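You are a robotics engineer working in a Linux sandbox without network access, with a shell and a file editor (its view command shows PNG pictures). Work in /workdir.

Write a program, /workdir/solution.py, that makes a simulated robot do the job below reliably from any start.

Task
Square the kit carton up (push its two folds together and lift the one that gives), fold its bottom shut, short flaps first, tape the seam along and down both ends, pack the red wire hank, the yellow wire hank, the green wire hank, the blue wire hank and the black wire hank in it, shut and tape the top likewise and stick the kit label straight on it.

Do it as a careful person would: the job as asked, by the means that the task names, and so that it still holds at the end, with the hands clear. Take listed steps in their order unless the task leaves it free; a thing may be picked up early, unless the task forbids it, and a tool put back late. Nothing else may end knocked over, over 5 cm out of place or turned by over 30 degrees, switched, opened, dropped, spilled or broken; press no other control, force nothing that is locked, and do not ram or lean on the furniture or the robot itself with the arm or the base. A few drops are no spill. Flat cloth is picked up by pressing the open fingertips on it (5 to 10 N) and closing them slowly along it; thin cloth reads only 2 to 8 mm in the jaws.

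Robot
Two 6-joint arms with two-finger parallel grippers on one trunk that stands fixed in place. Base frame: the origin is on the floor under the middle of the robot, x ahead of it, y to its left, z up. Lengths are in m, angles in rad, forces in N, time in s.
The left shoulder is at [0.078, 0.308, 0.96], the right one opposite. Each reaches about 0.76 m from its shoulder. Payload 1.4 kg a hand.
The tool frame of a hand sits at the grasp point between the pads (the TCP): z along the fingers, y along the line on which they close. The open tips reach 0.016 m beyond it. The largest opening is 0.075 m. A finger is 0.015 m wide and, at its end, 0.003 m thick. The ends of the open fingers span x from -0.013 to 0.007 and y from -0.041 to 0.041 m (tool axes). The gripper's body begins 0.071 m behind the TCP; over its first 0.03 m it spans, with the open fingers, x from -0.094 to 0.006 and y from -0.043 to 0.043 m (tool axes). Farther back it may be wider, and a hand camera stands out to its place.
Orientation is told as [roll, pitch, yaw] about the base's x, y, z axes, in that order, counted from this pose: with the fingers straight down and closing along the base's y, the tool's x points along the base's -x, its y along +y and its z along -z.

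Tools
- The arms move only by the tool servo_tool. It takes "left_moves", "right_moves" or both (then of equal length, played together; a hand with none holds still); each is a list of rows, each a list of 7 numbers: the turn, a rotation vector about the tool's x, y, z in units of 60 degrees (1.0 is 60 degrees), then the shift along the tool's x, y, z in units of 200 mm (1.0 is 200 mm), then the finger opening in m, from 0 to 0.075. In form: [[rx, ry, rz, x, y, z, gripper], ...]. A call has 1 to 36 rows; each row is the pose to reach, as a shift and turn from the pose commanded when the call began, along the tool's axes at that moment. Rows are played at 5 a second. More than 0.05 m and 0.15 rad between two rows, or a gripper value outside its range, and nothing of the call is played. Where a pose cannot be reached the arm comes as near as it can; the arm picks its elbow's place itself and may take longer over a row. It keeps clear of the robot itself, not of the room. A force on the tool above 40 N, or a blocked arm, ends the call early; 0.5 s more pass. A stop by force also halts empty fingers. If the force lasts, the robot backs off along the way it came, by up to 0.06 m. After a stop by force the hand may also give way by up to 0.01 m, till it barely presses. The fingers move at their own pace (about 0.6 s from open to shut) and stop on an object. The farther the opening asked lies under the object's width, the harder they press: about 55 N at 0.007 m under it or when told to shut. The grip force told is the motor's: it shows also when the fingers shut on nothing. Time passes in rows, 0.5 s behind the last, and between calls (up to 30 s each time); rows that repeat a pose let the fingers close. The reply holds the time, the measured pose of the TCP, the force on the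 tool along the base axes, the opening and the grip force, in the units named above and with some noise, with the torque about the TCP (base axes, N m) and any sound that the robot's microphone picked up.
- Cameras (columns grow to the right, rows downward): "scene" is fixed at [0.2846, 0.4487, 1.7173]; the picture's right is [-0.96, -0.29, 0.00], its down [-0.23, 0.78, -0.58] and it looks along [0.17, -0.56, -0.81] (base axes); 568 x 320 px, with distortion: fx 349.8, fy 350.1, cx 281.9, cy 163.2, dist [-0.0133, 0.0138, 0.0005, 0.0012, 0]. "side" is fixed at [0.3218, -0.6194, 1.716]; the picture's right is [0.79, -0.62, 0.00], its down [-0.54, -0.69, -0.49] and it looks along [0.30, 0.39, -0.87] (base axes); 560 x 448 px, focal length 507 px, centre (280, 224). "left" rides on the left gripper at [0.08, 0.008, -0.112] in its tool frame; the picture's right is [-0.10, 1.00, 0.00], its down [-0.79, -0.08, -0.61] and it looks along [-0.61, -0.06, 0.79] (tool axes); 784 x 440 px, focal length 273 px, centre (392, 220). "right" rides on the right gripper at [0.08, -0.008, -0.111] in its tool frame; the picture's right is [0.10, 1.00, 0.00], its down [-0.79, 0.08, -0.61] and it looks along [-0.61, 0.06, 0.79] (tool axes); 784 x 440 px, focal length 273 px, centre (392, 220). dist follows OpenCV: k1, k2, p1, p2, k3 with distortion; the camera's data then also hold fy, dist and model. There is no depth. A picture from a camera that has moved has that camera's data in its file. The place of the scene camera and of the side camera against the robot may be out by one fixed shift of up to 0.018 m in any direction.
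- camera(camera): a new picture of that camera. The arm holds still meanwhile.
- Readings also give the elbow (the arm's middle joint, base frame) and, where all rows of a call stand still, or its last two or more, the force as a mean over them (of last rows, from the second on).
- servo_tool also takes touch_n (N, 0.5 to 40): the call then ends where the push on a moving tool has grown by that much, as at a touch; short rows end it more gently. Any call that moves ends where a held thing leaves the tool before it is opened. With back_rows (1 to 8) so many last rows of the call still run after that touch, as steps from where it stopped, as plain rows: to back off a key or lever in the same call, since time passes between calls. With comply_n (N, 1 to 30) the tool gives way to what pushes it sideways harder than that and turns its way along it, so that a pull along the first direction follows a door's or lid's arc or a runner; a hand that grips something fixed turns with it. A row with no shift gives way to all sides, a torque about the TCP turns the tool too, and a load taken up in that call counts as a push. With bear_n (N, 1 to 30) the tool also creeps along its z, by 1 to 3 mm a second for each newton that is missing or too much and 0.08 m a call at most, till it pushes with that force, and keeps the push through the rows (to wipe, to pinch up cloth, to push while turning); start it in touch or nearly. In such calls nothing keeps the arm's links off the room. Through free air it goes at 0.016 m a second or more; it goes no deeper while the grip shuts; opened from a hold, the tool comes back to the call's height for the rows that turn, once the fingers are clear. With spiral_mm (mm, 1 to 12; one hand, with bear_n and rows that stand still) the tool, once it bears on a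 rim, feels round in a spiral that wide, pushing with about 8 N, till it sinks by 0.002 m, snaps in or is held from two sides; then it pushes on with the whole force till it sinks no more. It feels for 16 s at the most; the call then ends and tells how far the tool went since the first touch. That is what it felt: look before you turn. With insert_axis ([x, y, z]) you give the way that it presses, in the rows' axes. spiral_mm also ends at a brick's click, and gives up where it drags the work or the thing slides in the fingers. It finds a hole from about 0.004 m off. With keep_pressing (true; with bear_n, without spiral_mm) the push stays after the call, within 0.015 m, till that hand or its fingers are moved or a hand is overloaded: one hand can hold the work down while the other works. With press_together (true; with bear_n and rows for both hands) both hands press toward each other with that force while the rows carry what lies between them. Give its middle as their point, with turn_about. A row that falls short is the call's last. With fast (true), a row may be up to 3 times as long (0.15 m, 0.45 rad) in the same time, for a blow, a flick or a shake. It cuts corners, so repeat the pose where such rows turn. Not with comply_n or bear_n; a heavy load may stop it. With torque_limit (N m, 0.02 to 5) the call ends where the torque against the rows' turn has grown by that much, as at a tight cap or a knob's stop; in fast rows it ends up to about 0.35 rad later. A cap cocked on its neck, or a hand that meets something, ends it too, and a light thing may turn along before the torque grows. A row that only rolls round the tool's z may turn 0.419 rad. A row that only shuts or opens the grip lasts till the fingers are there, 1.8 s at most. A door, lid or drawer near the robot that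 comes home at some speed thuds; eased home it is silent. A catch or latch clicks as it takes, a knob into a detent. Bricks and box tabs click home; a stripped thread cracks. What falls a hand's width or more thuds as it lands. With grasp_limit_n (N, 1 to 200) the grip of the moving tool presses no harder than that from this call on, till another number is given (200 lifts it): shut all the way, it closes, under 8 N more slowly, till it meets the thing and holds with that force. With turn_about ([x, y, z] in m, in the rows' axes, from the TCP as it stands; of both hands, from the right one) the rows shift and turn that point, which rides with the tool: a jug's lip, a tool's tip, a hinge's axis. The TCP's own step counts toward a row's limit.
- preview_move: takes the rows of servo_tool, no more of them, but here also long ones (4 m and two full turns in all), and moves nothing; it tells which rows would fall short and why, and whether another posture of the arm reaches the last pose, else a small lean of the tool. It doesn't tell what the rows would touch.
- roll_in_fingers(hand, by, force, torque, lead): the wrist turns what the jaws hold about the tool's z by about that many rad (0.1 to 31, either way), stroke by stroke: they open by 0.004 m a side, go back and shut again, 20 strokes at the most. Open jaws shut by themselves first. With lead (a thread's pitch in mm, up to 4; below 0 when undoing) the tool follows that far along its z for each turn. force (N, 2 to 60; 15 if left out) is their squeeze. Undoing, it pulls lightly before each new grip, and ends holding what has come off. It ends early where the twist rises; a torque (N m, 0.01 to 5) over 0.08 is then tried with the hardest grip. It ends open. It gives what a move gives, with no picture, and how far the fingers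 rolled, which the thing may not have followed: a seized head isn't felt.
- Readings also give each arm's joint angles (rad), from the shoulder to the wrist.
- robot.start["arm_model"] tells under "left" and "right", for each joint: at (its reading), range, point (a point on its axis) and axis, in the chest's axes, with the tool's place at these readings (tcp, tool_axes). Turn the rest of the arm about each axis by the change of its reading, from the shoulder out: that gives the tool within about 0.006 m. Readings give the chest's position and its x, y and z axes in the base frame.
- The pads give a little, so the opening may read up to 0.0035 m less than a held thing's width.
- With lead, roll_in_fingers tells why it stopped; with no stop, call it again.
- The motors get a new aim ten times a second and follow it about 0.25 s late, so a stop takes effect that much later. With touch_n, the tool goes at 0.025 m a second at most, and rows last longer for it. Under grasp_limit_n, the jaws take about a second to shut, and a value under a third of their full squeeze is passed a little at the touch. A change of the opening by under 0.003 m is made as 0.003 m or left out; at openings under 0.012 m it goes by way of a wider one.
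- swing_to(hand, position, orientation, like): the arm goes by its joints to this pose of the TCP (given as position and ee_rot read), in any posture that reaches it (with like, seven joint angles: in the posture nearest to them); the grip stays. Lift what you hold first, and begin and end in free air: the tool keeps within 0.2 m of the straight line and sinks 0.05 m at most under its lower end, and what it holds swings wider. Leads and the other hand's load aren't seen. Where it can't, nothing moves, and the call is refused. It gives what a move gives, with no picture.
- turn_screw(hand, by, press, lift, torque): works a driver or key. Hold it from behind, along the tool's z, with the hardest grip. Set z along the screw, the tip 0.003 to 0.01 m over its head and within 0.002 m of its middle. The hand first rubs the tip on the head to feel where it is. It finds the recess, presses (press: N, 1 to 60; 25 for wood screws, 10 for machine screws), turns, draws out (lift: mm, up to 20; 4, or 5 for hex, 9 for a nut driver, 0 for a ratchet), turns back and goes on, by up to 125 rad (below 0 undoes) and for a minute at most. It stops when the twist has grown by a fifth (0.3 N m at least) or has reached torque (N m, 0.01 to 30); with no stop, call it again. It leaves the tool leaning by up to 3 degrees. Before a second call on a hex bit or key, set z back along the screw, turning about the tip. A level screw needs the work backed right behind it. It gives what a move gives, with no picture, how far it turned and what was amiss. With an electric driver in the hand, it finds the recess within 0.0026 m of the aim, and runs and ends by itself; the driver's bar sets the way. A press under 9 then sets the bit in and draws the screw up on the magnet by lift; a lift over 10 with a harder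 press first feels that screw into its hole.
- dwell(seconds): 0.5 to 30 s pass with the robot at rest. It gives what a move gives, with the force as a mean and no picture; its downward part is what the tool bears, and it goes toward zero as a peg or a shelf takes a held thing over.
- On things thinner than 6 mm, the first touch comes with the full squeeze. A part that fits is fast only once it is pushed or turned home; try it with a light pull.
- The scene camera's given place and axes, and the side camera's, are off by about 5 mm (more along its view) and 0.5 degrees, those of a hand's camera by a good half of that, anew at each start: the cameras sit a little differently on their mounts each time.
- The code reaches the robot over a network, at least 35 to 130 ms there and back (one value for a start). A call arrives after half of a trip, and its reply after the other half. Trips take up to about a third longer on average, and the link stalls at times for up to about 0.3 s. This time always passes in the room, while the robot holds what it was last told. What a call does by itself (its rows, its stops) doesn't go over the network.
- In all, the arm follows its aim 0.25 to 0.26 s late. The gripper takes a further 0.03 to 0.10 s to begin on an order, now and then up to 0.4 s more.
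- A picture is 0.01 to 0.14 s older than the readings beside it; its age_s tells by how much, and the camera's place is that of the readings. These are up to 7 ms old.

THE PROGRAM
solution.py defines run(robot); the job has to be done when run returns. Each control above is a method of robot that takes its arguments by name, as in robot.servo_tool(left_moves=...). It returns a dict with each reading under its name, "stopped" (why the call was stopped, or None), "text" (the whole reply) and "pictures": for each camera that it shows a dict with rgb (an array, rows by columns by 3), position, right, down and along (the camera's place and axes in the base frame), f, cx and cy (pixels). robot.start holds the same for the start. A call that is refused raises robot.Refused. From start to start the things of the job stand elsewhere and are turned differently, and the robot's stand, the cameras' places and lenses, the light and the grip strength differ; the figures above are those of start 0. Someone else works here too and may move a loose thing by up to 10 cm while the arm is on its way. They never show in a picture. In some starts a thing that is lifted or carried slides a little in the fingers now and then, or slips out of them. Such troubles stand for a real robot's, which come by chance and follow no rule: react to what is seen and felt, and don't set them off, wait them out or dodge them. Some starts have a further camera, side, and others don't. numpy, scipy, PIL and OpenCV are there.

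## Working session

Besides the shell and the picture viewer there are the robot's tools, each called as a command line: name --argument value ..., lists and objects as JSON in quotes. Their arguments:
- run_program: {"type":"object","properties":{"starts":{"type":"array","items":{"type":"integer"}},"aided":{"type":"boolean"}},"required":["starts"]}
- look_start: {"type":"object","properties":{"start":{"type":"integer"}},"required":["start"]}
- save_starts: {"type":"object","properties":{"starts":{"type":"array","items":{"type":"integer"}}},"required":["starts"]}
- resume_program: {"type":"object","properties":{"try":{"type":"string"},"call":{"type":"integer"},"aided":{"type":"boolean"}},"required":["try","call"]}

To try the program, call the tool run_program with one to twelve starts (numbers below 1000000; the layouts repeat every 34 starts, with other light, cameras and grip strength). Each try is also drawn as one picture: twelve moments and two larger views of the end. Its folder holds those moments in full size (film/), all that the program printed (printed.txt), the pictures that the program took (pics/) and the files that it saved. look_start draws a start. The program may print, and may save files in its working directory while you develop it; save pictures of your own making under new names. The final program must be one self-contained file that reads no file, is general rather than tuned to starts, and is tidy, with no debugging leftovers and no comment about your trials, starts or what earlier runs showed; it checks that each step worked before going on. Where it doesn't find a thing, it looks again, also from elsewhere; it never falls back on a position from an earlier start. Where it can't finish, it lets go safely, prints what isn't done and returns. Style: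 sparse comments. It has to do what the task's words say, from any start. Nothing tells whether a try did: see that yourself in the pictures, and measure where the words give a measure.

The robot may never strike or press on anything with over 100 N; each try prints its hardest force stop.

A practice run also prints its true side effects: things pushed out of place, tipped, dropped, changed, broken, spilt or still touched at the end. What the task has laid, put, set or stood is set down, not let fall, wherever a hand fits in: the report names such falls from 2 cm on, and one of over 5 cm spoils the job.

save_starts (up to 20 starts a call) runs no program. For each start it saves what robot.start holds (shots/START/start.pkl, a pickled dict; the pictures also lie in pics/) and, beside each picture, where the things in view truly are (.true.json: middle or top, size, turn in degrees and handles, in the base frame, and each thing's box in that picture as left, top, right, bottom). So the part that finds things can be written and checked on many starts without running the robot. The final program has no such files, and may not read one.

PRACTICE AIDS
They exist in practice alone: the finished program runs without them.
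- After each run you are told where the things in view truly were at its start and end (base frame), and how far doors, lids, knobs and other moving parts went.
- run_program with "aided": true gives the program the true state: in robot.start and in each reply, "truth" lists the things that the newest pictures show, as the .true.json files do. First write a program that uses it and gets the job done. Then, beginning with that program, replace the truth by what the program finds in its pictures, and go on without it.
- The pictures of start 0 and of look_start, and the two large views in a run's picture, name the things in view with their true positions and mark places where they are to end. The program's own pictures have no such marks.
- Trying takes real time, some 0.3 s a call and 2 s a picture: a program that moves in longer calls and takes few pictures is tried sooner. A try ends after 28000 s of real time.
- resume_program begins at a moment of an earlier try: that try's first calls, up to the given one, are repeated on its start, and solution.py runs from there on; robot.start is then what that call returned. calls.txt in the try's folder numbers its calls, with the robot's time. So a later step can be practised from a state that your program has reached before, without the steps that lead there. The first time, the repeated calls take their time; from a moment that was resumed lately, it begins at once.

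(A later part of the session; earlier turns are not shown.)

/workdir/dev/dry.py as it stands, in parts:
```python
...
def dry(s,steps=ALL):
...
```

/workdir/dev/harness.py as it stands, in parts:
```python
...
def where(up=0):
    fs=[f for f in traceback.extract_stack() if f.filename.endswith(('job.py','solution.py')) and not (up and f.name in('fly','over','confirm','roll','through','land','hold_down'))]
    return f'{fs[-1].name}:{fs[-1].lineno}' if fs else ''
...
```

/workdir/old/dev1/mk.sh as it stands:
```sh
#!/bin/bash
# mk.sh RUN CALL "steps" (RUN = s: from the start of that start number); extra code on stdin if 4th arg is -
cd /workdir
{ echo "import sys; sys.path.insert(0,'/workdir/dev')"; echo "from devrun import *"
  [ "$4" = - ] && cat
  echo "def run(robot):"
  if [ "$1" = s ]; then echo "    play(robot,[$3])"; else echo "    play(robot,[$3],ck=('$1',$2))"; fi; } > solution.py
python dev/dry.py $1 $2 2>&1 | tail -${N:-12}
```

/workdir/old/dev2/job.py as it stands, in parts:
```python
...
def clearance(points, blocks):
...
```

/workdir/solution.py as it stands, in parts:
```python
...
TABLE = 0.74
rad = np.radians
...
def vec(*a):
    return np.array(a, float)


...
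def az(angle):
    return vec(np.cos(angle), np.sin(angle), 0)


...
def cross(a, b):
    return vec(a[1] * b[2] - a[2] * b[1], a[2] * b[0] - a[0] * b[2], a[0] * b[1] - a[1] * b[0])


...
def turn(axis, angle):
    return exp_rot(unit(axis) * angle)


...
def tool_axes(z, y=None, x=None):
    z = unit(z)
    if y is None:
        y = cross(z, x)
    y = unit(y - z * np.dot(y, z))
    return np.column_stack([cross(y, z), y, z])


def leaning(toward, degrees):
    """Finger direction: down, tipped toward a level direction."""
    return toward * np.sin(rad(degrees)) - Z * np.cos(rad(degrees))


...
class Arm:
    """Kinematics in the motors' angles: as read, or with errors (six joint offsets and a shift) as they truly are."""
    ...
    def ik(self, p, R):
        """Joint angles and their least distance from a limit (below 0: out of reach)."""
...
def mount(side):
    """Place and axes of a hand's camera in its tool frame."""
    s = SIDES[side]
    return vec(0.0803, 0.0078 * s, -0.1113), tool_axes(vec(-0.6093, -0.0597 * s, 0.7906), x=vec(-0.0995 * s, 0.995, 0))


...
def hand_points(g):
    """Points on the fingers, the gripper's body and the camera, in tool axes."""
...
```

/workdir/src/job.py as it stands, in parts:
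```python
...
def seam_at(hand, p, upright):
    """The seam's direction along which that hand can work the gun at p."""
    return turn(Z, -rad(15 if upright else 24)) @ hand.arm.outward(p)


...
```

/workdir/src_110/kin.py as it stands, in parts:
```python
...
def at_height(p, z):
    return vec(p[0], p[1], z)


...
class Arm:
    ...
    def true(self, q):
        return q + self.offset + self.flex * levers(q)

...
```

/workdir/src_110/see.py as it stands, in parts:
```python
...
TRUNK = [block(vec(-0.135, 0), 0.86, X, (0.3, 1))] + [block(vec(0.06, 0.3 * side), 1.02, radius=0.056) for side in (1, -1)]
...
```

View /workdir/out/a.png

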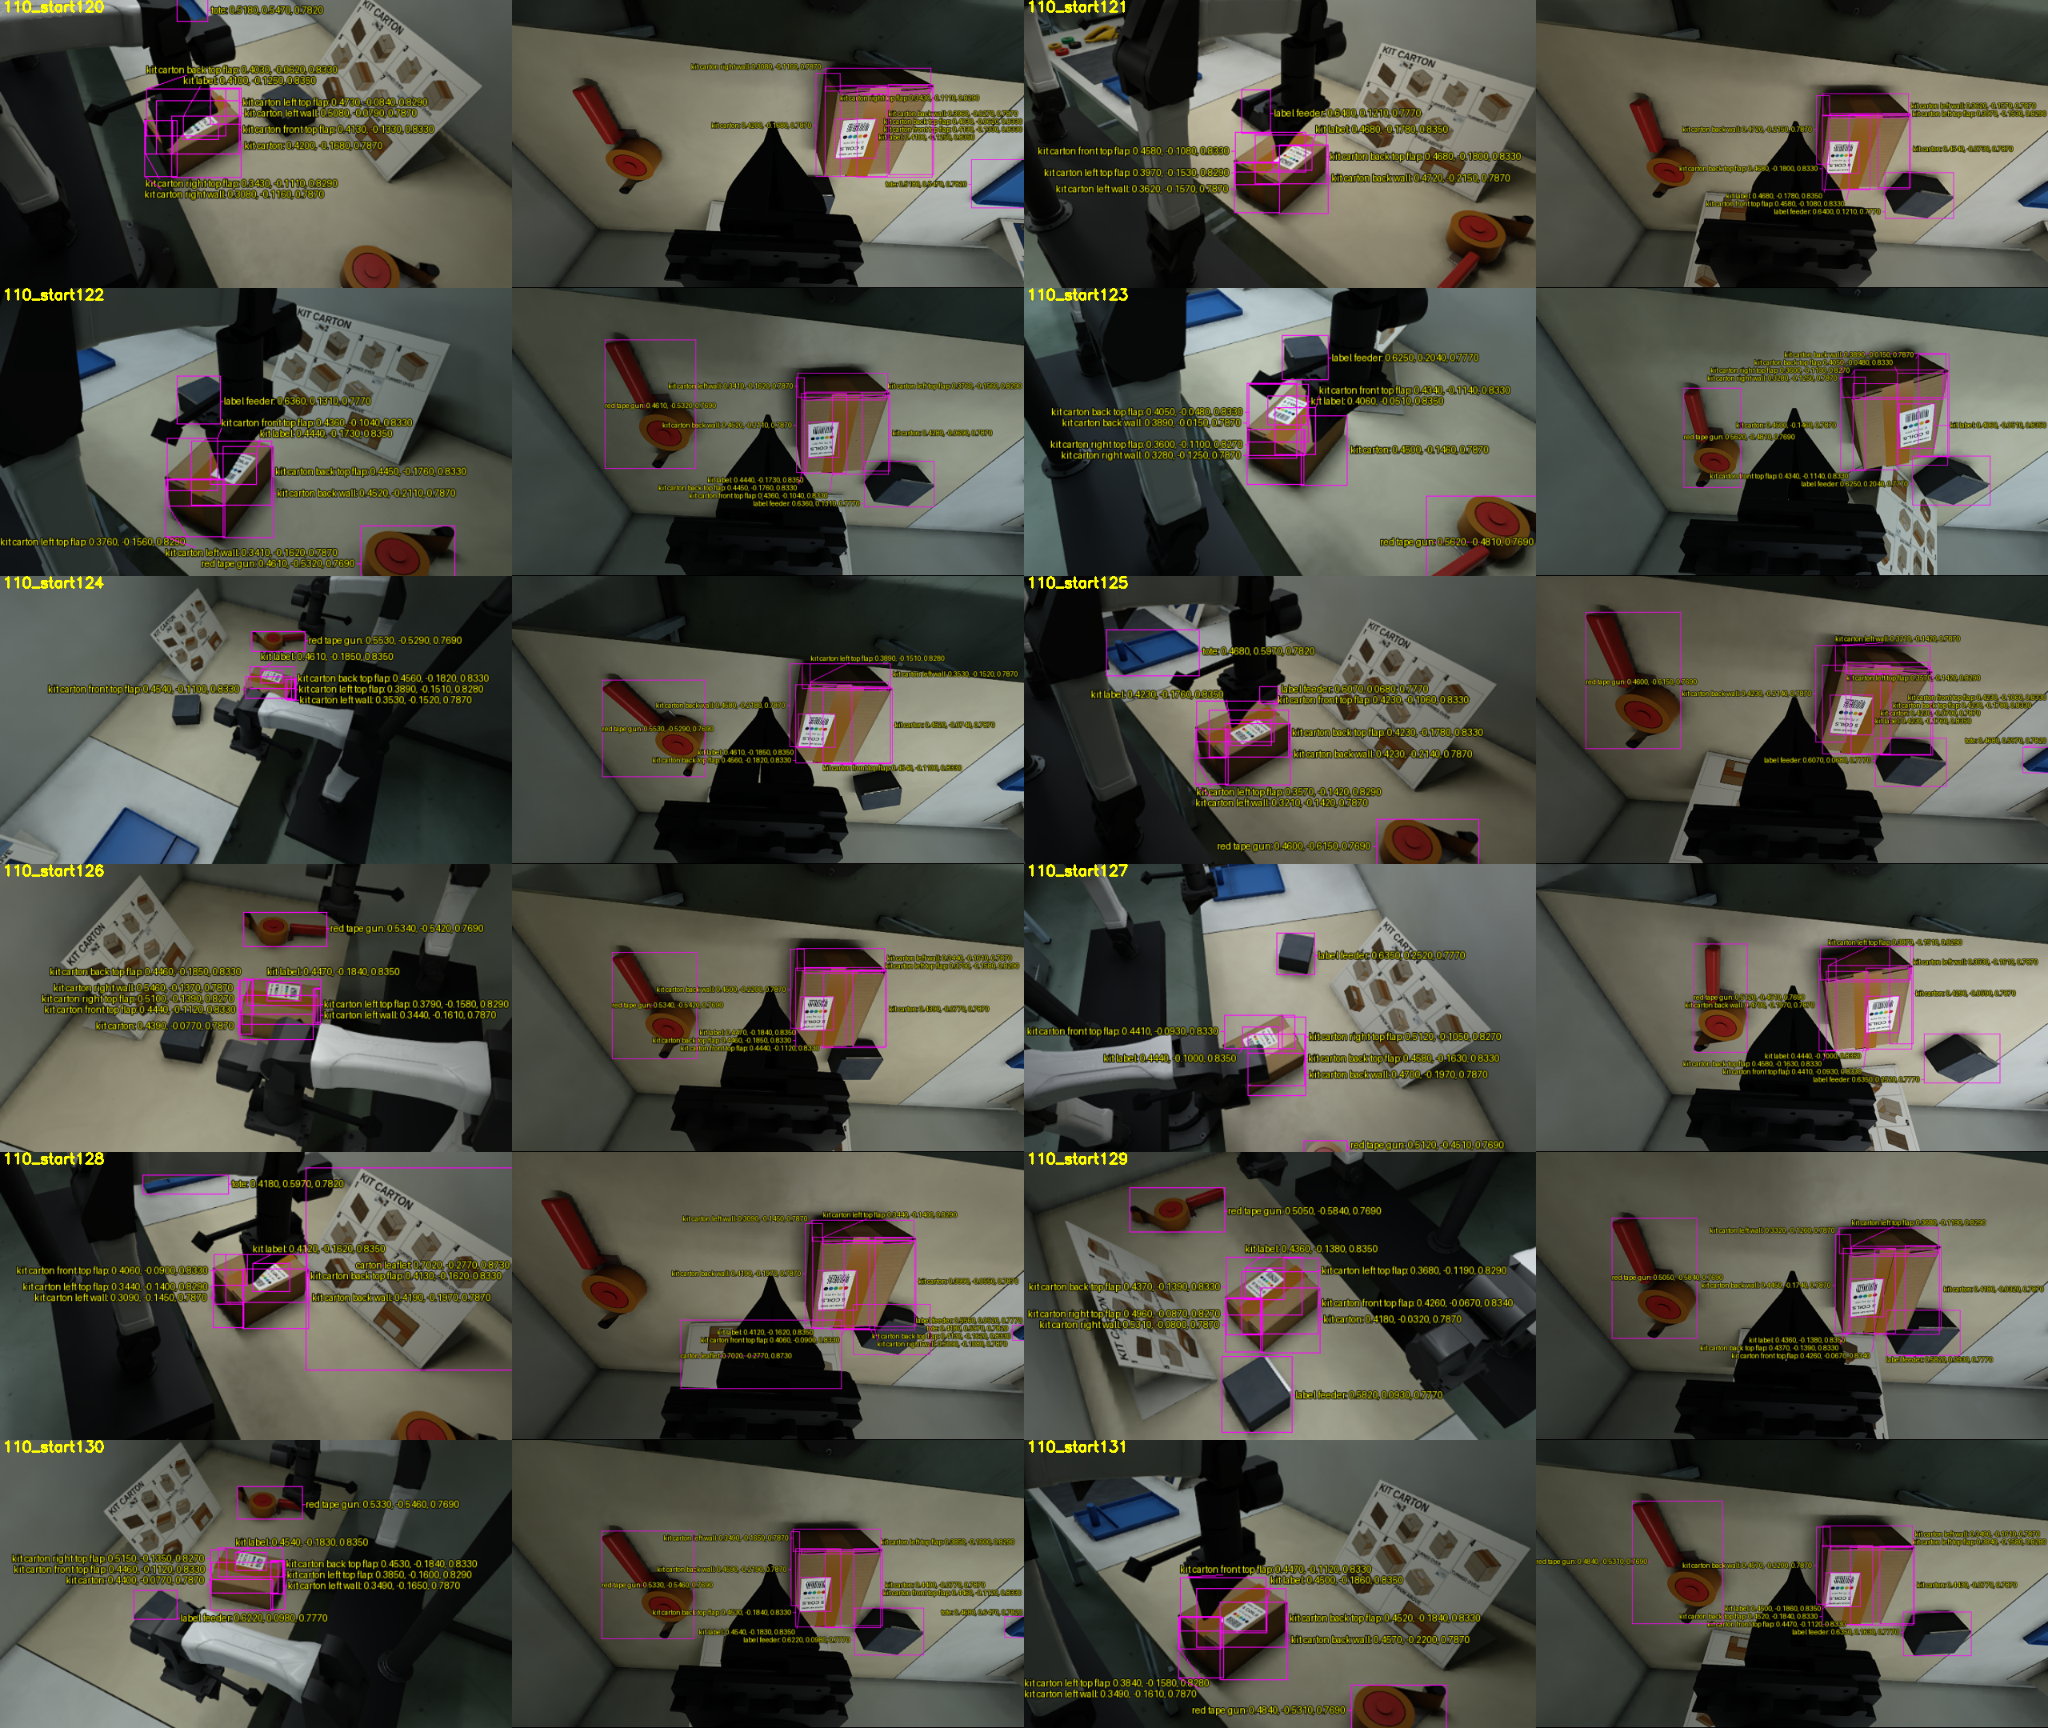

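```bash
cd /workdir; cat > dev/p4.py <<'E'
import sys,cv2,numpy as np,glob,os,json
rows=[]
def load(run,n,c,box=None):
    im=cv2.imread(f'/workdir/runs/{run}/pics/{n:03d}_{c}.png')
    if box: im=im[box[0]:box[1],box[2]:box[3]]
    im=np.clip(255*(im/255.)**0.6,0,255).astype('u1')
    im=cv2.resize(im,(330,186)); cv2.putText(im,f'{run[-3:]}:{n}',(3,14),0,.5,(0,255,255),1); return im
for run in sys.argv[1:]:
    fs=sorted(glob.glob(f'/workdir/runs/{run}/pics/*.png'))
    nums={int(n):c for n,c in (os.path.basename(f)[:-4].split('_') for f in fs) if int(n)>0}
    ns=sorted(nums); row=[]
    far=[n for i,n in enumerate(ns) if nums[n]=='right' and nums.get(n-1)!='left' and n-ns[i-1]<=3 and nums[ns[i-1]] in('side','scene')
         and json.load(open(f'/workdir/runs/{run}/pics/{n:03d}_right.json'))['position'][0]>0.45 and json.load(open(f'/workdir/runs/{run}/pics/{n:03d}_right.json'))['position'][1]>-0.3]
    for n in far:
        near=max(m for m in ns if m<n and nums[m]=='right')
        row+=[load(run,near,'right',(0,260,160,620)),load(run,n,'right')]
    lone=[n for n in ns if nums[n]=='left' and nums.get(n+1)!='right']
    row=row[:4]
    while len(row)<4: row.append(np.zeros((186,330,3),'u1'))
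    n=max(lone); m=min(k for k in ns if k>n and nums[k]=='left')
    row+=[load(run,n,'left',(0,260,160,620)),load(run,m,'left')]
    print(run,far)
    rows.append(np.hstack(row))
cv2.imwrite('/workdir/out/a.png',np.vstack(rows))
E
python dev/p4.py $(cd runs; ls -d 110_start*)
```

```text
110_start120 [275, 525]
110_start121 [271, 572]
110_start122 [256, 501]
110_start123 [216, 463]
110_start124 [270, 524]
110_start125 [283, 528]
110_start126 [276, 529]
110_start127 [226, 477]
110_start128 [245, 511]
110_start129 [232, 483]
110_start130 [253, 506]
110_start131 [270, 518]
```

View /workdir/out/a.png

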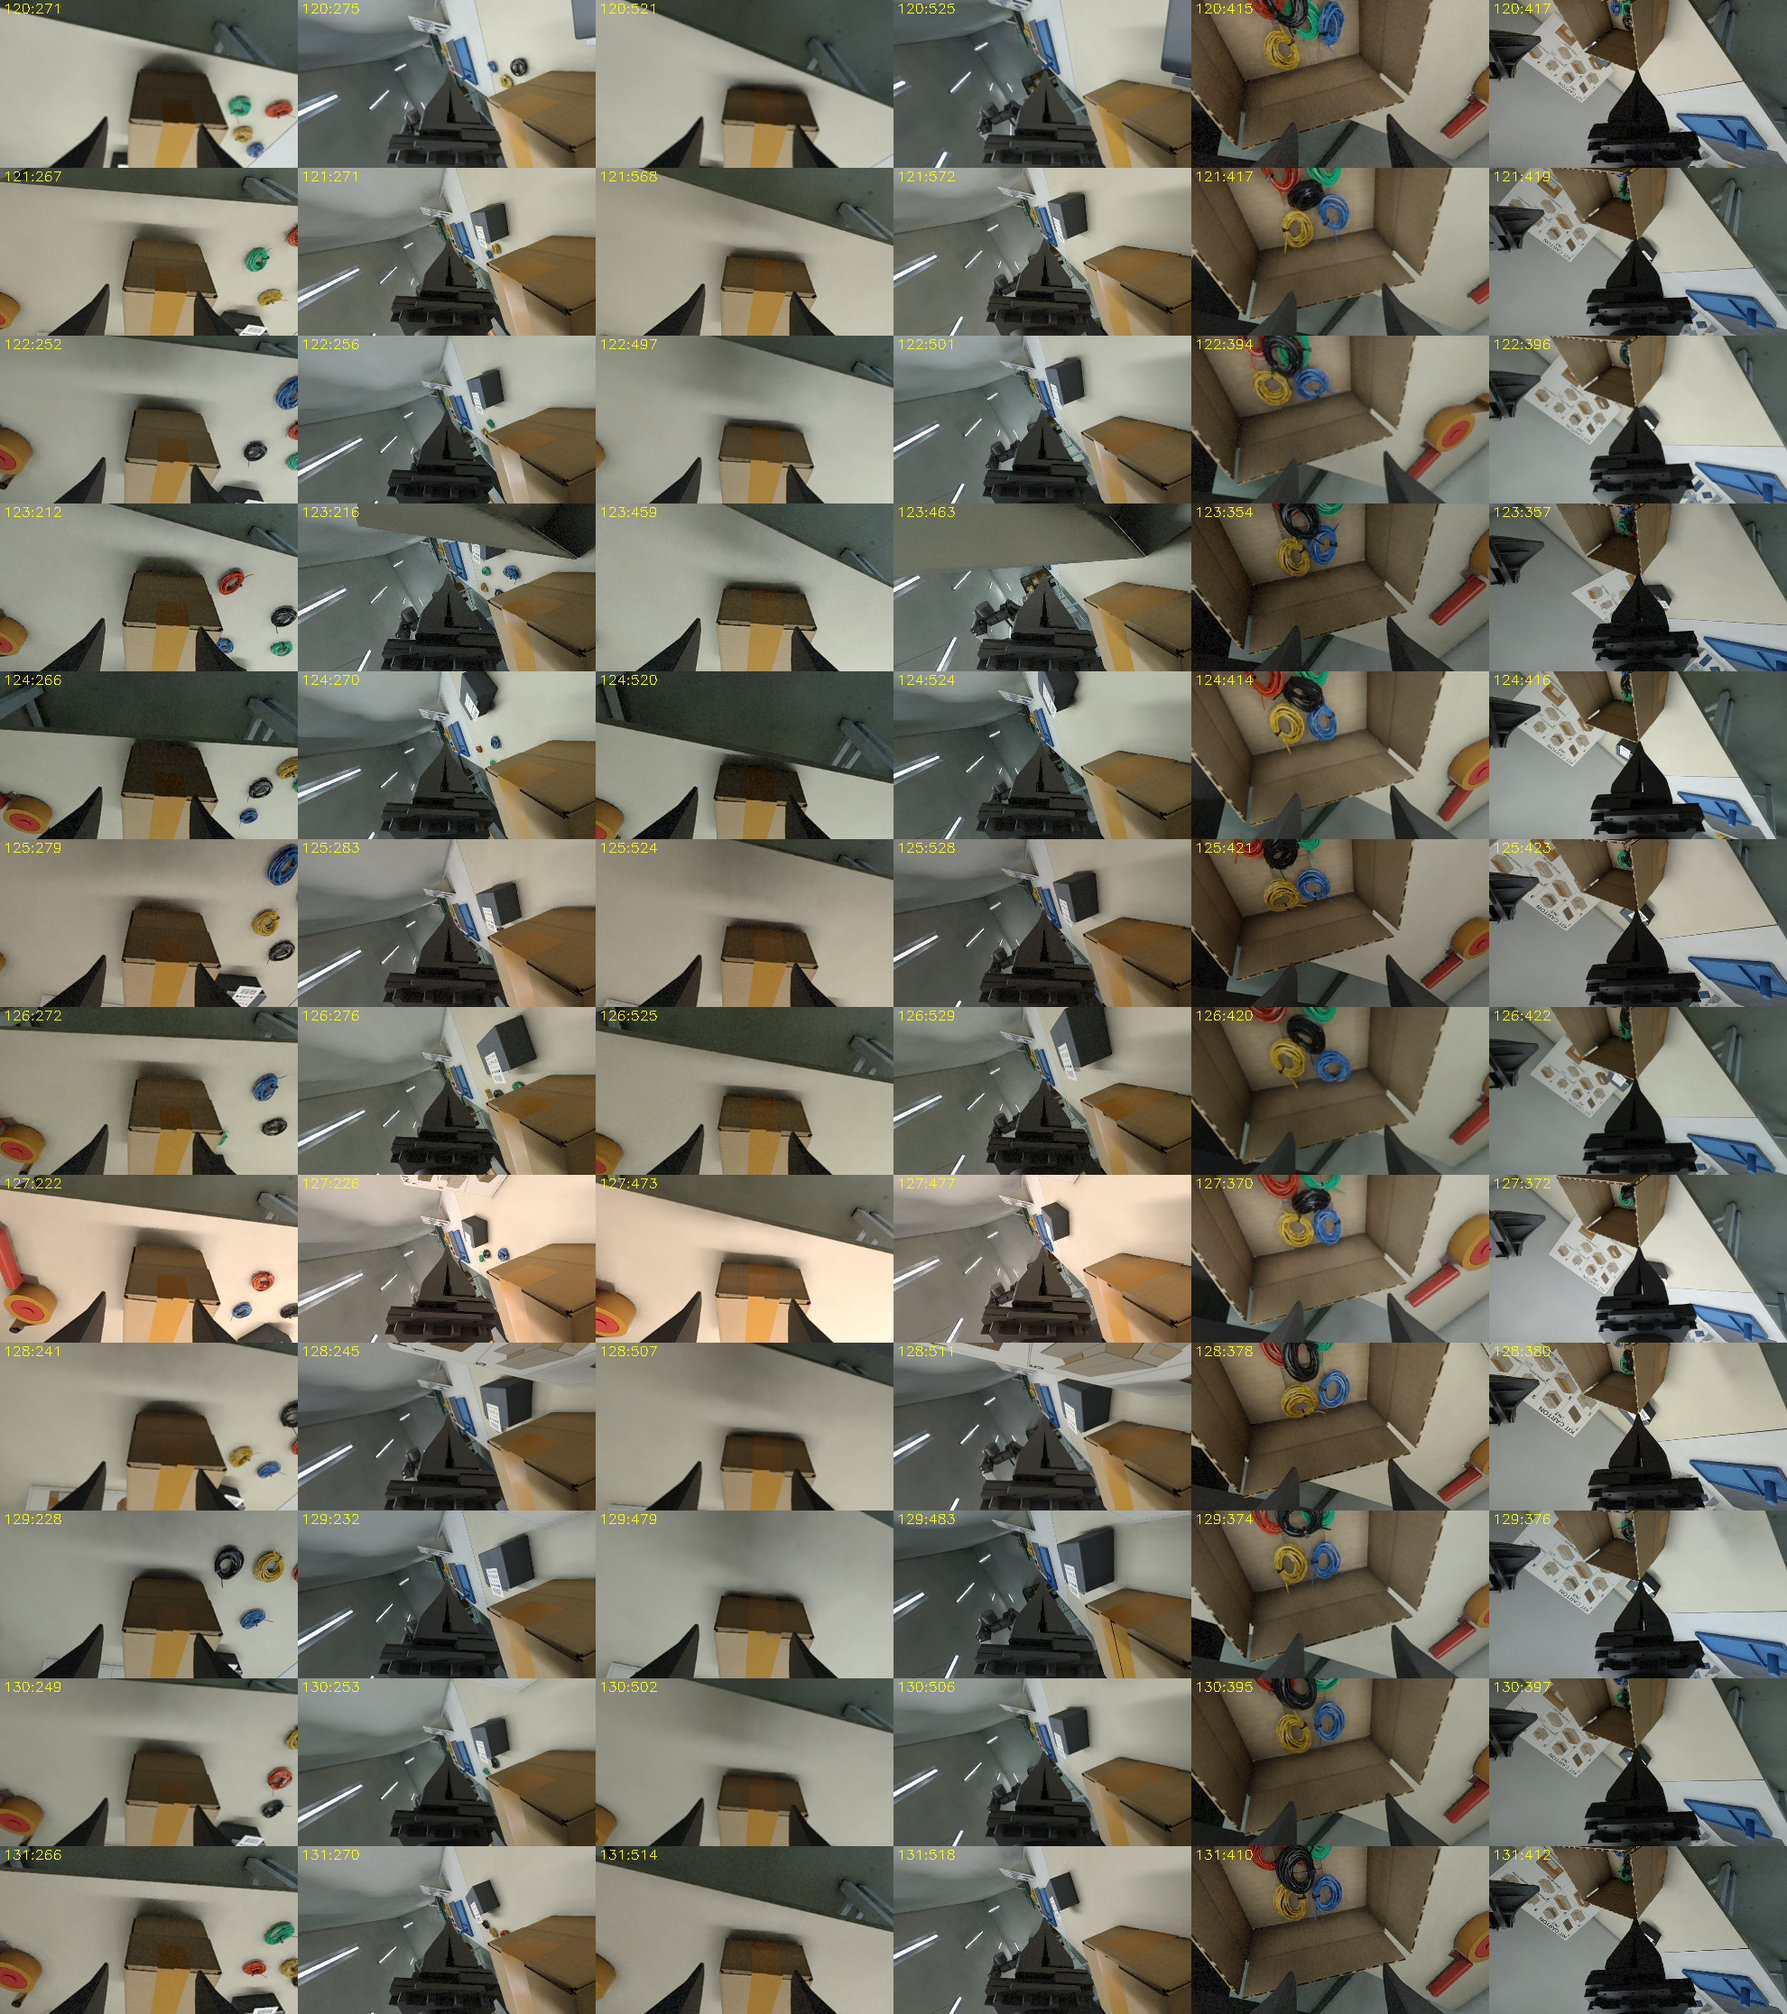

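```bash
cd /workdir; python - <<'E'
import cv2,numpy as np,glob
a=[cv2.imread(f'runs/{r}/pics/{n}.png') for r,n in (('110_start129','483_right'),('110_start129','479_right'),('110_start123','216_right'),('110_start128','511_right'))]
a=[np.clip(255*(x/255.)**0.7,0,255).astype('u1') for x in a]
cv2.imwrite('out/a.png',np.vstack([np.hstack(a[:2]),np.hstack(a[2:])]))
E
cat runs/110_start123/pics/216_right.json; echo; python -c "
import json
for t in json.load(open('shots/123/pics/000_scene.true.json')): print(t)" | cut -c1-330
```

```text
{"position": [0.6607, -0.156, 0.9944], "right": [-0.2864, -0.2017, -0.9366], "down": [-0.8723, -0.3496, 0.342], "along": [-0.3964, 0.915, -0.0757], "f": 273.4, "cx": 392.0, "cy": 220.0, "age_s": 0.034}
time_s
things
```

View /workdir/out/a.png

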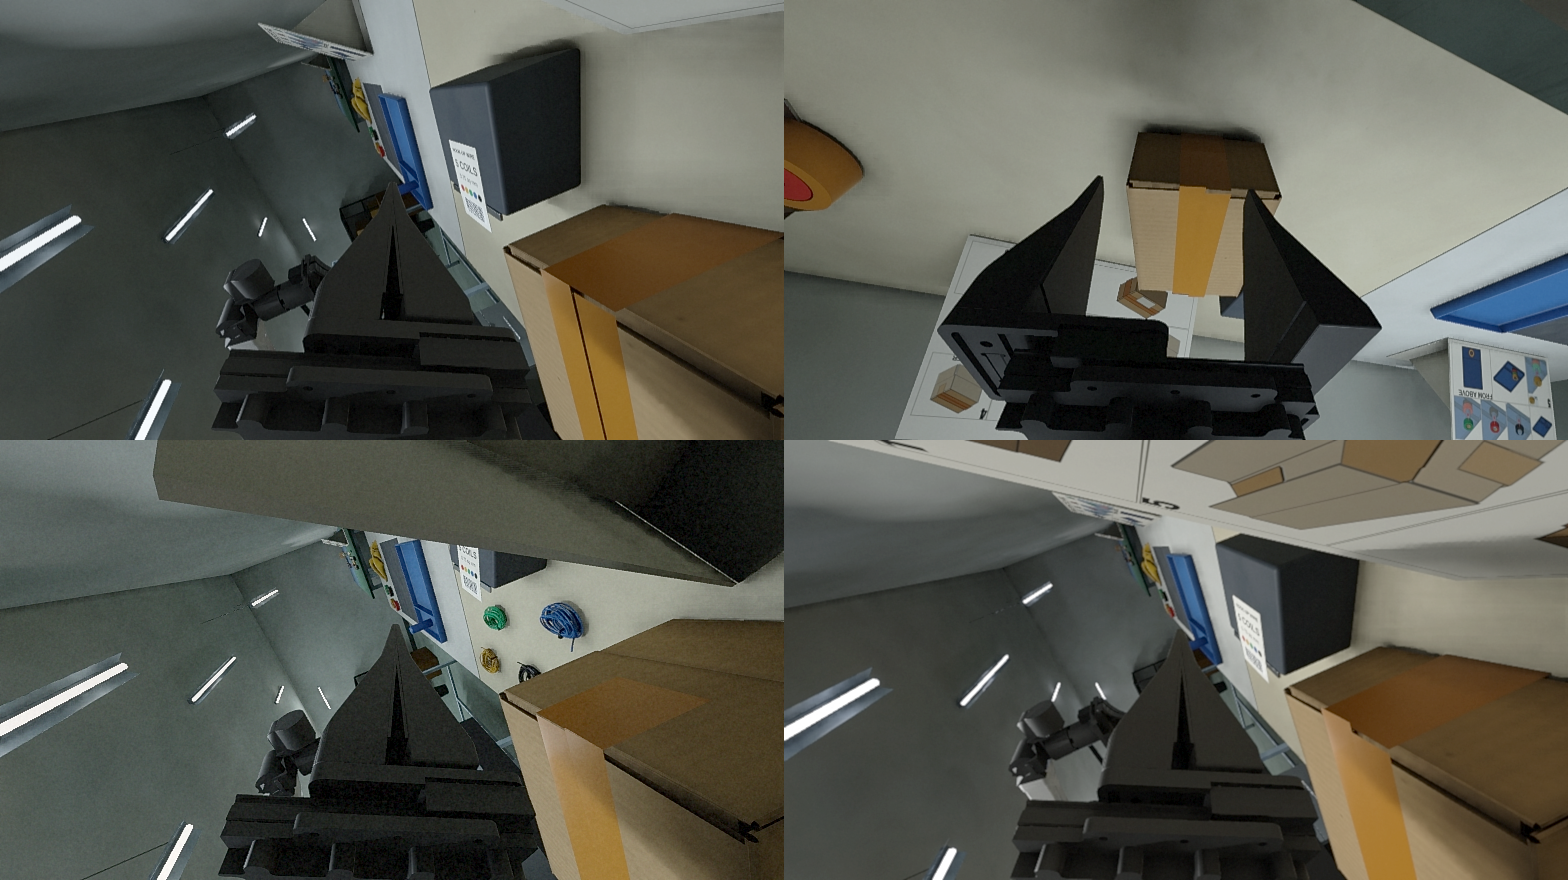

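```bash
cd /workdir; python - <<'E'
import json,glob
for s in [123]+list(range(34)):
    seen={}
    for f in glob.glob(f'shots/{s}/pics/000_*.true.json'):
        for t in json.load(open(f))['things']:
            if 'leaflet' in t['name'] and 'carton' in t['name']: seen=t
    print(s,{k:v for k,v in seen.items() if k not in('box','name')})
E
grep -n "def room" -B22 -A8 solution.py | cut -c1-200; grep -n "def fixtures" -A4 solution.py
```

```text
123 {}
0 {}
1 {}
2 {}
3 {}
4 {}
5 {}
6 {}
7 {}
8 {}
9 {}
10 {}
11 {}
12 {}
13 {}
14 {}
15 {}
16 {}
17 {}
18 {}
19 {}
20 {}
21 {}
22 {}
23 {}
24 {}
25 {}
26 {}
27 {}
28 {}
29 {}
30 {}
31 {}
32 {}
33 {}
1006-          'right': [(0.3, 0.6, 1.2, 1.3, -0.1, 0.2), (0.4, 0.1, 1.9, 1.1, 0.2, 1), (-0.4, -0.1, 2, 1.4, -0.8, 1.9),
1007-                    (0.2, 0.5, 1.6, 1.2, -0.9, -0.1), (0.5, 0, 1.9, 0.4, 0.4, -1.1)]}
1008-
1009-
1010-def tip(p, R, g=None, push=None, finger=0):
1011-    """Waypoint with the fingertips' middle at p, or the tip of the finger on that side of the tool's y."""
1012-    return p - R @ (TIP + finger * (g or 0) / 2 * Y), R, g, push
1013-
1014-
1015-def tip_of(hand, finger=0):
1016-    return hand.pos + hand.rot @ (TIP + finger * hand.opening / 2 * Y)
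1017-
1018-
1019-def hand_points(g):
1020-    """Points on the fingers, the gripper's body and the camera, in tool axes."""
1021-    fingers = [(x, side * (g / 2 + 0.003 + 0.028 * k), 0.016 - 0.08 * k) for k in np.linspace(0, 1, 7) for side in (-1, 1)
1022-               for x in np.linspace(0.006, -0.012 - 0.07 * k, 3)]
1023-    body = [(x, y, z) for x in (-0.094, -0.044, 0.006) for y in (-0.043, 0, 0.043) for z in (-0.071, -0.1, -0.19)]
1024-    camera = [(x, y, z) for x, z in ((0.035, -0.115), (0.065, -0.113), (0.097, -0.099), (0.112, -0.118)) for y in (-0.025, 0.025)]
1025-    return np.array(fingers + body + camera)
1026-
1027-
1028:def room(p, R, g, blocks):
1029-    """How far the hand keeps from these blocks."""
1030-    return clearance(p + hand_points(g) @ R.T, blocks).min()
1031-
1032-
1033-def facing(toward, lean):
1034-    """The hand leaning that way, its fingers closing across it."""
1035-    return tool_axes(leaning(toward, lean), x=-toward)
1036-
897:    def fixtures(self):
898-        return self.gun.blocks() + self.label.blocks() + TRUNK + self.board
899-
900-    def hank_blocks(self, but=None):
901-        return [block(p, TABLE + 0.026, radius=0.026) for colour, p in self.hanks.items() if colour != but]
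```

```bash
cd /workdir; python - <<'E'
import json,glob
names={}
for s in [123]+list(range(34)):
    for f in glob.glob(f'shots/{s}/pics/000_*.true.json'):
        th=json.load(open(f))['things']
        for t in th:
            n=t.get('name') or t.get('thing') or str(list(t.keys()))
            if 'leaf' in n: print(s,f[-20:],t)
            names[n]=names.get(n,0)+1
print(names)
E
grep -rn "leaflet" dev/*.py src/*.py NOTES* 2>/dev/null | cut -c1-200 | head
```

```text
{'kit carton': 136, 'wire hank': 700, 'kit carton inside': 140, 'kit label': 140, 'kit carton left bottom flap': 140, 'kit carton front bottom flap': 140, 'kit carton left wall': 136, 'kit carton left top flap': 120, 'kit carton front top flap': 104, 'kit carton back bottom flap': 132, 'kit carton back wall': 140, 'kit carton right bottom flap': 52, 'tote': 56, 'kit carton right wall': 28, 'kit carton right top flap': 4, 'kit carton back top flap': 56, 'label feeder': 16}
dev/final_110.py:1155:        """The place p near wish where outline(p) keeps clear of gun, feeder and leaflet, and the limits are least passed."""
src/job.py:161:        """The place p near wish where outline(p) keeps clear of gun, feeder and leaflet, and the limits are least passed."""
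```

```bash
cd /workdir; cat > dev/p5.py <<'E'
import sys; sys.path.insert(0,'/workdir')
from solution import *
arm=Arm('right')
place,axes=mount('right')
def test(c,s,rot,tipoff):
    w=cross(Z,s)
    R=rot(s); p=c+tipoff[0]*s+tipoff[1]*w+tipoff[2]*Z
    cam=p+R@place; A=R@axes
    wall=np.array([c+0.1*s+b*w-d*Z for d in (0.015,0.033) for b in (-0.05,0,0.05)])
    q=(wall-cam)@A; uv=q[:,:2]/q[:,2:]*273+(392,220)
    pts=p+hand_points(0)@R.T
    over=((pts-c)@s-0.435*(pts[:,2]-TABLE)).max()
    return 'margin %.2f'%arm.ik(p,R)[1], 'cam',((cam-c)@np.array([s,w,Z]).T).round(3),'foot needed %.3f'%over, uv.round(0).tolist()
rot=lambda s: tool_axes(leaning(turn(Z, rad(67)) @ s, 74), x=s) @ turn(Z, rad(28))
for c in (vec(0.42,-0.1,0.902),vec(0.42,-0.1,0.831),vec(0.45,-0.15,0.831)):
    for a in (0,25):
        s=az(rad(a))
        for off in ((0.18,0,0.075),(0.15,0,0.075),(0.13,0,0.075),(0.13,0.02,0.075)):
            print(c,a,off,*test(c,s,rot,off))
E
python dev/p5.py; grep -n "def seam_at" -A6 solution.py; grep -n "def lid" -A8 solution.py
```

```text
[ 0.42  -0.1    0.902] 0 (0.18, 0, 0.075) margin 0.45 cam [ 0.207 -0.134  0.085] foot needed 0.128 [[680.0, 327.0], [581.0, 279.0], [528.0, 253.0], [717.0, 310.0], [608.0, 267.0], [549.0, 244.0]]
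[ 0.42  -0.1    0.902] 0 (0.15, 0, 0.075) margin 0.46 cam [ 0.177 -0.134  0.085] foot needed 0.098 [[671.0, 264.0], [571.0, 233.0], [519.0, 217.0], [711.0, 246.0], [599.0, 221.0], [540.0, 208.0]]
[ 0.42  -0.1    0.902] 0 (0.13, 0, 0.075) margin 0.47 cam [ 0.157 -0.134  0.085] foot needed 0.078 [[665.0, 217.0], [563.0, 200.0], [512.0, 192.0], [706.0, 199.0], [592.0, 188.0], [534.0, 183.0]]
[ 0.42  -0.1    0.902] 0 (0.13, 0.02, 0.075) margin 0.50 cam [ 0.157 -0.114  0.085] foot needed 0.078 [[739.0, 229.0], [595.0, 205.0], [529.0, 195.0], [790.0, 206.0], [628.0, 192.0], [554.0, 185.0]]
[ 0.42  -0.1    0.902] 25 (0.18, 0, 0.075) margin -0.06 cam [ 0.207 -0.134  0.085] foot needed 0.128 [[680.0, 327.0], [581.0, 279.0], [528.0, 253.0], [717.0, 310.0], [608.0, 267.0], [549.0, 244.0]]
[ 0.42  -0.1    0.902] 25 (0.15, 0, 0.075) margin -0.09 cam [ 0.177 -0.134  0.085] foot needed 0.098 [[671.0, 264.0], [571.0, 233.0], [519.0, 217.0], [711.0, 246.0], [599.0, 221.0], [540.0, 208.0]]
[ 0.42  -0.1    0.902] 25 (0.13, 0, 0.075) margin -0.12 cam [ 0.157 -0.134  0.085] foot needed 0.078 [[665.0, 217.0], [563.0, 200.0], [512.0, 192.0], [706.0, 199.0], [592.0, 188.0], [534.0, 183.0]]
[ 0.42  -0.1    0.902] 25 (0.13, 0.02, 0.075) margin -0.01 cam [ 0.157 -0.114  0.085] foot needed 0.078 [[739.0, 229.0], [595.0, 205.0], [529.0, 195.0], [790.0, 206.0], [628.0, 192.0], [554.0, 185.0]]
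[ 0.42  -0.1    0.831] 0 (0.18, 0, 0.075) margin 0.45 cam [ 0.207 -0.134  0.085] foot needed 0.159 [[680.0, 327.0], [581.0, 279.0], [528.0, 253.0], [717.0, 310.0], [608.0, 267.0], [549.0, 244.0]]
[ 0.42  -0.1    0.831] 0 (0.15, 0, 0.075) margin 0.46 cam [ 0.177 -0.134  0.085] foot needed 0.129 [[671.0, 264.0], [571.0, 233.0], [519.0, 217.0], [711.0, 246.0], [599.0, 221.0], [540.0, 208.0]]
[ 0.42  -0.1    0.831] 0 (0.13, 0, 0.075) margin 0.47 cam [ 0.157 -0.134  0.085] foot needed 0.109 [[665.0, 217.0], [563.0, 200.0], [512.0, 192.0], [706.0, 199.0], [592.0, 188.0], [534.0, 183.0]]
[ 0.42  -0.1    0.831] 0 (0.13, 0.02, 0.075) margin 0.50 cam [ 0.157 -0.114  0.085] foot needed 0.109 [[739.0, 229.0], [595.0, 205.0], [529.0, 195.0], [790.0, 206.0], [628.0, 192.0], [554.0, 185.0]]
[ 0.42  -0.1    0.831] 25 (0.18, 0, 0.075) margin -0.06 cam [ 0.207 -0.134  0.085] foot needed 0.159 [[680.0, 327.0], [581.0, 279.0], [528.0, 253.0], [717.0, 310.0], [608.0, 267.0], [549.0, 244.0]]
[ 0.42  -0.1    0.831] 25 (0.15, 0, 0.075) margin -0.09 cam [ 0.177 -0.134  0.085] foot needed 0.129 [[671.0, 264.0], [571.0, 233.0], [519.0, 217.0], [711.0, 246.0], [599.0, 221.0], [540.0, 208.0]]
[ 0.42  -0.1    0.831] 25 (0.13, 0, 0.075) margin -0.12 cam [ 0.157 -0.134  0.085] foot needed 0.109 [[665.0, 217.0], [563.0, 200.0], [512.0, 192.0], [706.0, 199.0], [592.0, 188.0], [534.0, 183.0]]
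[ 0.42  -0.1    0.831] 25 (0.13, 0.02, 0.075) margin -0.01 cam [ 0.157 -0.114  0.085] foot needed 0.109 [[739.0, 229.0], [595.0, 205.0], [529.0, 195.0], [790.0, 206.0], [628.0, 192.0], [554.0, 185.0]]
[ 0.45  -0.15   0.831] 0 (0.18, 0, 0.075) margin 0.34 cam [ 0.207 -0.134  0.085] foot needed 0.159 [[680.0, 327.0], [581.0, 279.0], [528.0, 253.0], [717.0, 310.0], [608.0, 267.0], [549.0, 244.0]]
[ 0.45  -0.15   0.831] 0 (0.15, 0, 0.075) margin 0.35 cam [ 0.177 -0.134  0.085] foot needed 0.129 [[671.0, 264.0], [571.0, 233.0], [519.0, 217.0], [711.0, 246.0], [599.0, 221.0], [540.0, 208.0]]
[ 0.45  -0.15   0.831] 0 (0.13, 0, 0.075) margin 0.35 cam [ 0.157 -0.134  0.085] foot needed 0.109 [[665.0, 217.0], [563.0, 200.0], [512.0, 192.0], [706.0, 199.0], [592.0, 188.0], [534.0, 183.0]]
[ 0.45  -0.15   0.831] 0 (0.13, 0.02, 0.075) margin 0.40 cam [ 0.157 -0.114  0.085] foot needed 0.109 [[739.0, 229.0], [595.0, 205.0], [529.0, 195.0], [790.0, 206.0], [628.0, 192.0], [554.0, 185.0]]
[ 0.45  -0.15   0.831] 25 (0.18, 0, 0.075) margin -0.37 cam [ 0.207 -0.134  0.085] foot needed 0.159 [[680.0, 327.0], [581.0, 279.0], [528.0, 253.0], [717.0, 310.0], [608.0, 267.0], [549.0, 244.0]]
[ 0.45  -0.15   0.831] 25 (0.15, 0, 0.075) margin -0.43 cam [ 0.177 -0.134  0.085] foot needed 0.129 [[671.0, 264.0], [571.0, 233.0], [519.0, 217.0], [711.0, 246.0], [599.0, 221.0], [540.0, 208.0]]
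[ 0.45  -0.15   0.831] 25 (0.13, 0, 0.075) margin -0.47 cam [ 0.157 -0.134  0.085] foot needed 0.109 [[665.0, 217.0], [563.0, 200.0], [512.0, 192.0], [706.0, 199.0], [592.0, 188.0], [534.0, 183.0]]
[ 0.45  -0.15   0.831] 25 (0.13, 0.02, 0.075) margin -0.34 cam [ 0.157 -0.114  0.085] foot needed 0.109 [[739.0, 229.0], [595.0, 205.0], [529.0, 195.0], [790.0, 206.0], [628.0, 192.0], [554.0, 185.0]]
1075:def seam_at(hand, p, upright):
1076-    """The seam's direction along which that hand can work the gun at p."""
1077-    return turn(Z, -rad(15 if upright else 24)) @ hand.arm.outward(p)
1078-
1079-
1080-def roller_drift(along):
1081-    """How far the gun's weight carries the roller aside from where the arm reads it."""
1605:    def lid(self):
1606-        """Middle of the shut flaps' top, the seam's direction and the one to its left."""
1607-        box = self.eyes.carton
1608-        return at_height(box.origin, self.hinge_height() + 0.005), box.along(), cross(Z, box.along())
1609-
1610-    def bar(self, across, up=0.0, force=0.0, along=-0.06, lean=62):
1611-        """The shut left fingers, laid from the left onto the top of the box."""
1612-        c, s, w = self.lid()
1613-        slant = np.interp(self.spot[0], (0.42, 0.465), (-0.1, 0.3))
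```

```bash
cd /workdir; cat dev/dry.py | cut -c1-220; cat dev/mk.sh; grep -n "^def block" -A22 solution.py
```

```text
"""Ideal robot and eyes: reach of all steps in each layout."""
from world import *
import io,contextlib
from t93 import cloud,gap
ALL=['plan','clear_hanks','square_up','stand_up','fold_short','fold_long','seal','tip_over','set_upright','pack','fold_short','fold_long','seal','stick_label','finish']
def dry(s,steps=ALL):
    J=world(s); rig,E=J.rig,J.eyes; log=[]
    for h in rig.hands: h.p,h.R=J.home(h)[:2]; h.pos,h.rot=h.p,h.R
    def play(plans,**k):
        for h in plans:
            h.q=h.goal; h.pos,h.rot=h.p,h.R; g0=h.g; h.g=plans[h][-1][1]; w=where()
            if g0!=h.g: h.opening=h.g or (.05 if any(n in w for n in('hank','put_in')) else .0217 if 'gun' in w else 0)
            if h.side=='left' and 'squeeze' in w:
                c,u=E.carton.origin,E.carton.axes[:,0]; h.pos=h.pos-u*max(0,(tip_of(h)-c)@u+.172)
        d=gap(*[cloud(h.side,h.p,h.R,h.g) for h in rig.hands]); w=where(1); J.gaps[w]=min(J.gaps.get(w,1),d)
        return True
    J.gaps={}; old=rig.move
    def move(paths,**k):
        w=where(1)
        for h,path in paths.items():
            p,R=h.p,h.R
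            for b in path if k.get('step')!=.045 else path[-1:]:
                p,R=p if b[0] is None else b[0],R if b[1] is None else b[1]; Re=h.arm.eased(p,R)
                g=h.g if b[2] is None else b[2]; fx=E.label.blocks()[:1]+E.fixtures()[-1:]+([] if 'gun' in w or h.weight else E.gun.blocks())
                log.append((w,h.side,h.arm.ik(p,Re)[1],np.degrees(norm(log_rot(R.T@Re))),p,room(p,Re,g,TRUNK),1 if 'label' in w else room(p,Re,g,fx)))
        return old(paths,**k)
    rig.play,rig.move,rig.settle,rig.call=play,move,lambda *a,**k:None,lambda *a,**k:{}
    def see_carton(g,*a,**k): E.carton=copy(g); return True
    J.ends_taped=lambda:True; J.seam_taped=lambda:J.fly({J.right:(lambda c,s,w:(c-.17*s-.04*w+.1*Z,facing(s,10),OPEN))(*J.lid()),J.left:J.gaze(J.left,J.lid()[0]+.06*J.lid()[2])}) or True; oldr=J.roll; J.roll=lambda *a,**
    E.see_carton=see_carton; E.see_hank=lambda *a:True; E.see_fixture=lambda *a:True; E.butt=lambda:np.zeros(2); E.look=lambda *a:[]
    E.borne_out=lambda *a:True; E.views={s_:types.SimpleNamespace(wire_end=lambda *a:[]) for s_ in SIDES}; Label.search=Label.refine=lambda s,*a,**k:s
    def draw(hand,p,*a,old=J.drag): old(hand,p,*a); c=min(E.hanks,key=lambda c:norm(E.hanks[c]-p)); E.hanks[c]=E.hanks[c]-.08*hand.arm.outward(E.hanks[c])
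    J.shows_in_box=lambda c:True; J.drag=draw; err=''
    with contextlib.redirect_stdout(io.StringIO()):
        for st in steps:
            try: getattr(J,st)()
            except Failed as e: err=f'{st} {e} '+traceback.format_exc().split('job.py", line ')[-1].split('\n')[0]; break
    return J,log,err
if __name__=='__main__':
    for s in map(int,sys.argv[1:]) if sys.argv[1:] else range(34):
        J,log,err=dry(s); bad={}
        near_={}
        for w,h,m,e,p,b,f in log:
            if b<.012: near_['B'+w+h[0]]=min(near_.get('B'+w+h[0],99),round(b*1000))
            if f<.005: near_['F'+w+h[0]]=min(near_.get('F'+w+h[0],99),round(f*1000))
            if m<0 or e>16: k=w+h[0]; bad[k]=min(bad.get(k,(1,0)),(round(m*100),-round(e)))
        print(s,err,' '.join(f'{k}{v[0]}/{-v[1]}' for k,v in bad.items()),*[f'{k}={v}' for k,v in near_.items()],*[f'G{k}={v*1000:.0f}' for k,v in J.gaps.items() if v<.07 and not k.startswith(('fold','hold'))],J.spot[:2]
#!/bin/bash
# mk.sh RUN CALL "steps" [-]  (RUN = s: from the start); extra code on stdin if the last arg is -
cd /workdir
{ echo "import sys; sys.path.insert(0,'/workdir/dev')"; echo "from harness import *"
  [ "${@: -1}" = - ] && cat
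  echo "def run(robot):"
  if [ "$1" = s ]; then echo "    play(robot,[$2])"; else echo "    play(robot,[$3],ck=('$1',$2))"; fi; } > solution.py
python -c "import solution" && python -m pyflakes src/job.py 2>/dev/null | grep -v "import \*\|may be undefined"; true
559:def block(centre, top, along=X, half=(0, 0), radius=0.0):
560-    """What stands on the table, roughly: a box with rounded corners."""
561-    return vec(*centre[:2]), top, along[:2], vec(*half), radius
562-
563-
564-def clearance(points, blocks):
565-    """Each point's distance from the nearest block (below 0: within)."""
566-    def distance(d):
567-        return np.linalg.norm(np.maximum(d, 0), axis=-1) + np.minimum(d.max(-1), 0)
568-    least = np.ones(points.shape[:-1])
569-    for centre, top, along, half, radius in blocks:
570-        side = distance(np.abs((points[..., :2] - centre) @ np.array([along, (-along[1], along[0])]).T) - half) - radius
571-        least = np.minimum(least, distance(np.stack([side, points[..., 2] - top], -1)))
572-    return least
573-
574-
575-TRUNK = [block(vec(-0.135, 0), 0.86, X, (0.3, 1))] + [block(vec(0.06, 0.3 * side), 1.02, radius=0.056) for side in (1, -1)]
576-
577-
578-class Model:
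579-    """Convex parts of one colour. state: x, y, heading, then what else of its shape is fitted."""
580-    colour, spread, least, most = 'card', (), 25, 0.25
581-
```

```bash
cd /workdir/dev; cat > p6.py <<'E'
import dry
from dry import *
from multiprocessing import Pool
def lean_room(p,R,g,board):
    pts=p+hand_points(g)@R.T
    n=np.r_[board[0][2],0]
    q=pts-0.43*(pts[:,2:]-TABLE)*n
    q=q[pts[:,2]<1.05]
    if not len(q): return 1
    q[:,2]=TABLE
    return clearance(q,board).min()
def one(s):
    out={}
    import builtins
    oldroom=dry.room
    def spy(p,R,g,fx):
        if fx is TRUNK and spy.J:
            w=where(2) if False else traceback.extract_stack()
            names=[f.name for f in w if f.filename.endswith('job.py')]
            d=lean_room(p,R,g,spy.J.eyes.board); k=names[-1] if names[-1] not in('fly','over','through','roll','<lambda>') else names[-2]
            out[k]=min(out.get(k,1),d)
        return oldroom(p,R,g,fx)
    spy.J=None; oldworld=dry.world
    def w(s): spy.J=oldworld(s); return spy.J
    dry.world=w; dry.room=spy
    J,log,err=dry.dry(s)
    dry.world=oldworld; dry.room=oldroom
    for z,up in((.902,False),(.831,True)):
        c=at_height(J.spot,z); s_=seam_at(J.right,J.spot,up)
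        R=tool_axes(leaning(turn(Z, rad(67)) @ s_, 74), x=s_) @ turn(Z, rad(28))
        out[f'ends{up}']=lean_room(c+.18*s_+.075*Z,R,0,J.eyes.board)
    return s,{k:round(v*1000) for k,v in out.items() if v<0.005},round(J.eyes.board[0][0][0]-.162,3),J.spot[:2].round(2)
with Pool(8) as P:
    for r in P.map(one,range(34)): print(*r)
E
nproc; time python p6.py
```

```text
2multiprocessing.pool.RemoteTraceback: 
"""
Traceback (most recent call last):
  File "/workdir/dev/p6.py", line 15, in one
    oldroom=dry.room
            ^^^^^^^^
AttributeError: 'function' object has no attribute 'room'
"""

The above exception was the direct cause of the following exception:

Traceback (most recent call last):
  File "/workdir/dev/p6.py", line 34, in <module>
    for r in P.map(one,range(34)): print(*r)
             ~~~~~^^^^^^^^^^^^^^^
AttributeError: 'function' object has no attribute 'room'

real	0m0.640s
user	0m0.726s
sys	0m0.129s
```

```bash
cd /workdir/dev; sed -i '1,2c import dry as D\nfrom dry import *\ndry=D' p6.py; sed -i 's/Pool(8)/Pool(2)/' p6.py; time python p6.py
```

```text
0 {} 0.808 [ 0.49 -0.2 ]
1 {} 0.682 [ 0.47 -0.14]
2 {} 0.768 [ 0.47 -0.14]
3 {} 0.789 [ 0.47 -0.14]
4 {} 0.735 [ 0.47 -0.14]
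5 {} 0.745 [ 0.47 -0.14]
6 {} 0.79 [ 0.47 -0.14]
7 {} 0.767 [ 0.47 -0.14]
8 {} 0.775 [ 0.47 -0.14]
9 {} 0.77 [ 0.47 -0.14]
10 {} 0.645 [ 0.47 -0.23]
11 {} 0.655 [ 0.47 -0.14]
12 {} 0.664 [ 0.47 -0.14]
13 {} 0.793 [ 0.47 -0.14]
14 {} 0.707 [ 0.47 -0.14]
15 {} 0.65 [ 0.47 -0.14]
16 {} 0.738 [ 0.47 -0.14]
17 {} 0.86 [ 0.47 -0.14]
18 {} 0.78 [ 0.44 -0.08]
19 {} 0.788 [ 0.47 -0.14]
20 {} 0.755 [ 0.47 -0.14]
21 {'endsTrue': -25} 0.586 [ 0.44 -0.08]
22 {} 0.83 [ 0.47 -0.14]
23 {} 0.711 [ 0.47 -0.14]
24 {} 0.672 [ 0.47 -0.14]
25 {} 0.798 [ 0.47 -0.14]
26 {'endsFalse': 4, 'endsTrue': -47} 0.574 [ 0.45 -0.12]
27 {} 0.641 [ 0.45 -0.09]
28 {} 0.716 [ 0.47 -0.14]
29 {} 0.823 [ 0.47 -0.14]
30 {} 0.675 [ 0.47 -0.14]
31 {'endsTrue': -1} 0.644 [ 0.47 -0.13]
32 {} 0.716 [ 0.49 -0.21]
33 {} 0.691 [ 0.47 -0.14]
real	2m29.833s
user	4m19.584s
sys	0m5.402s
```

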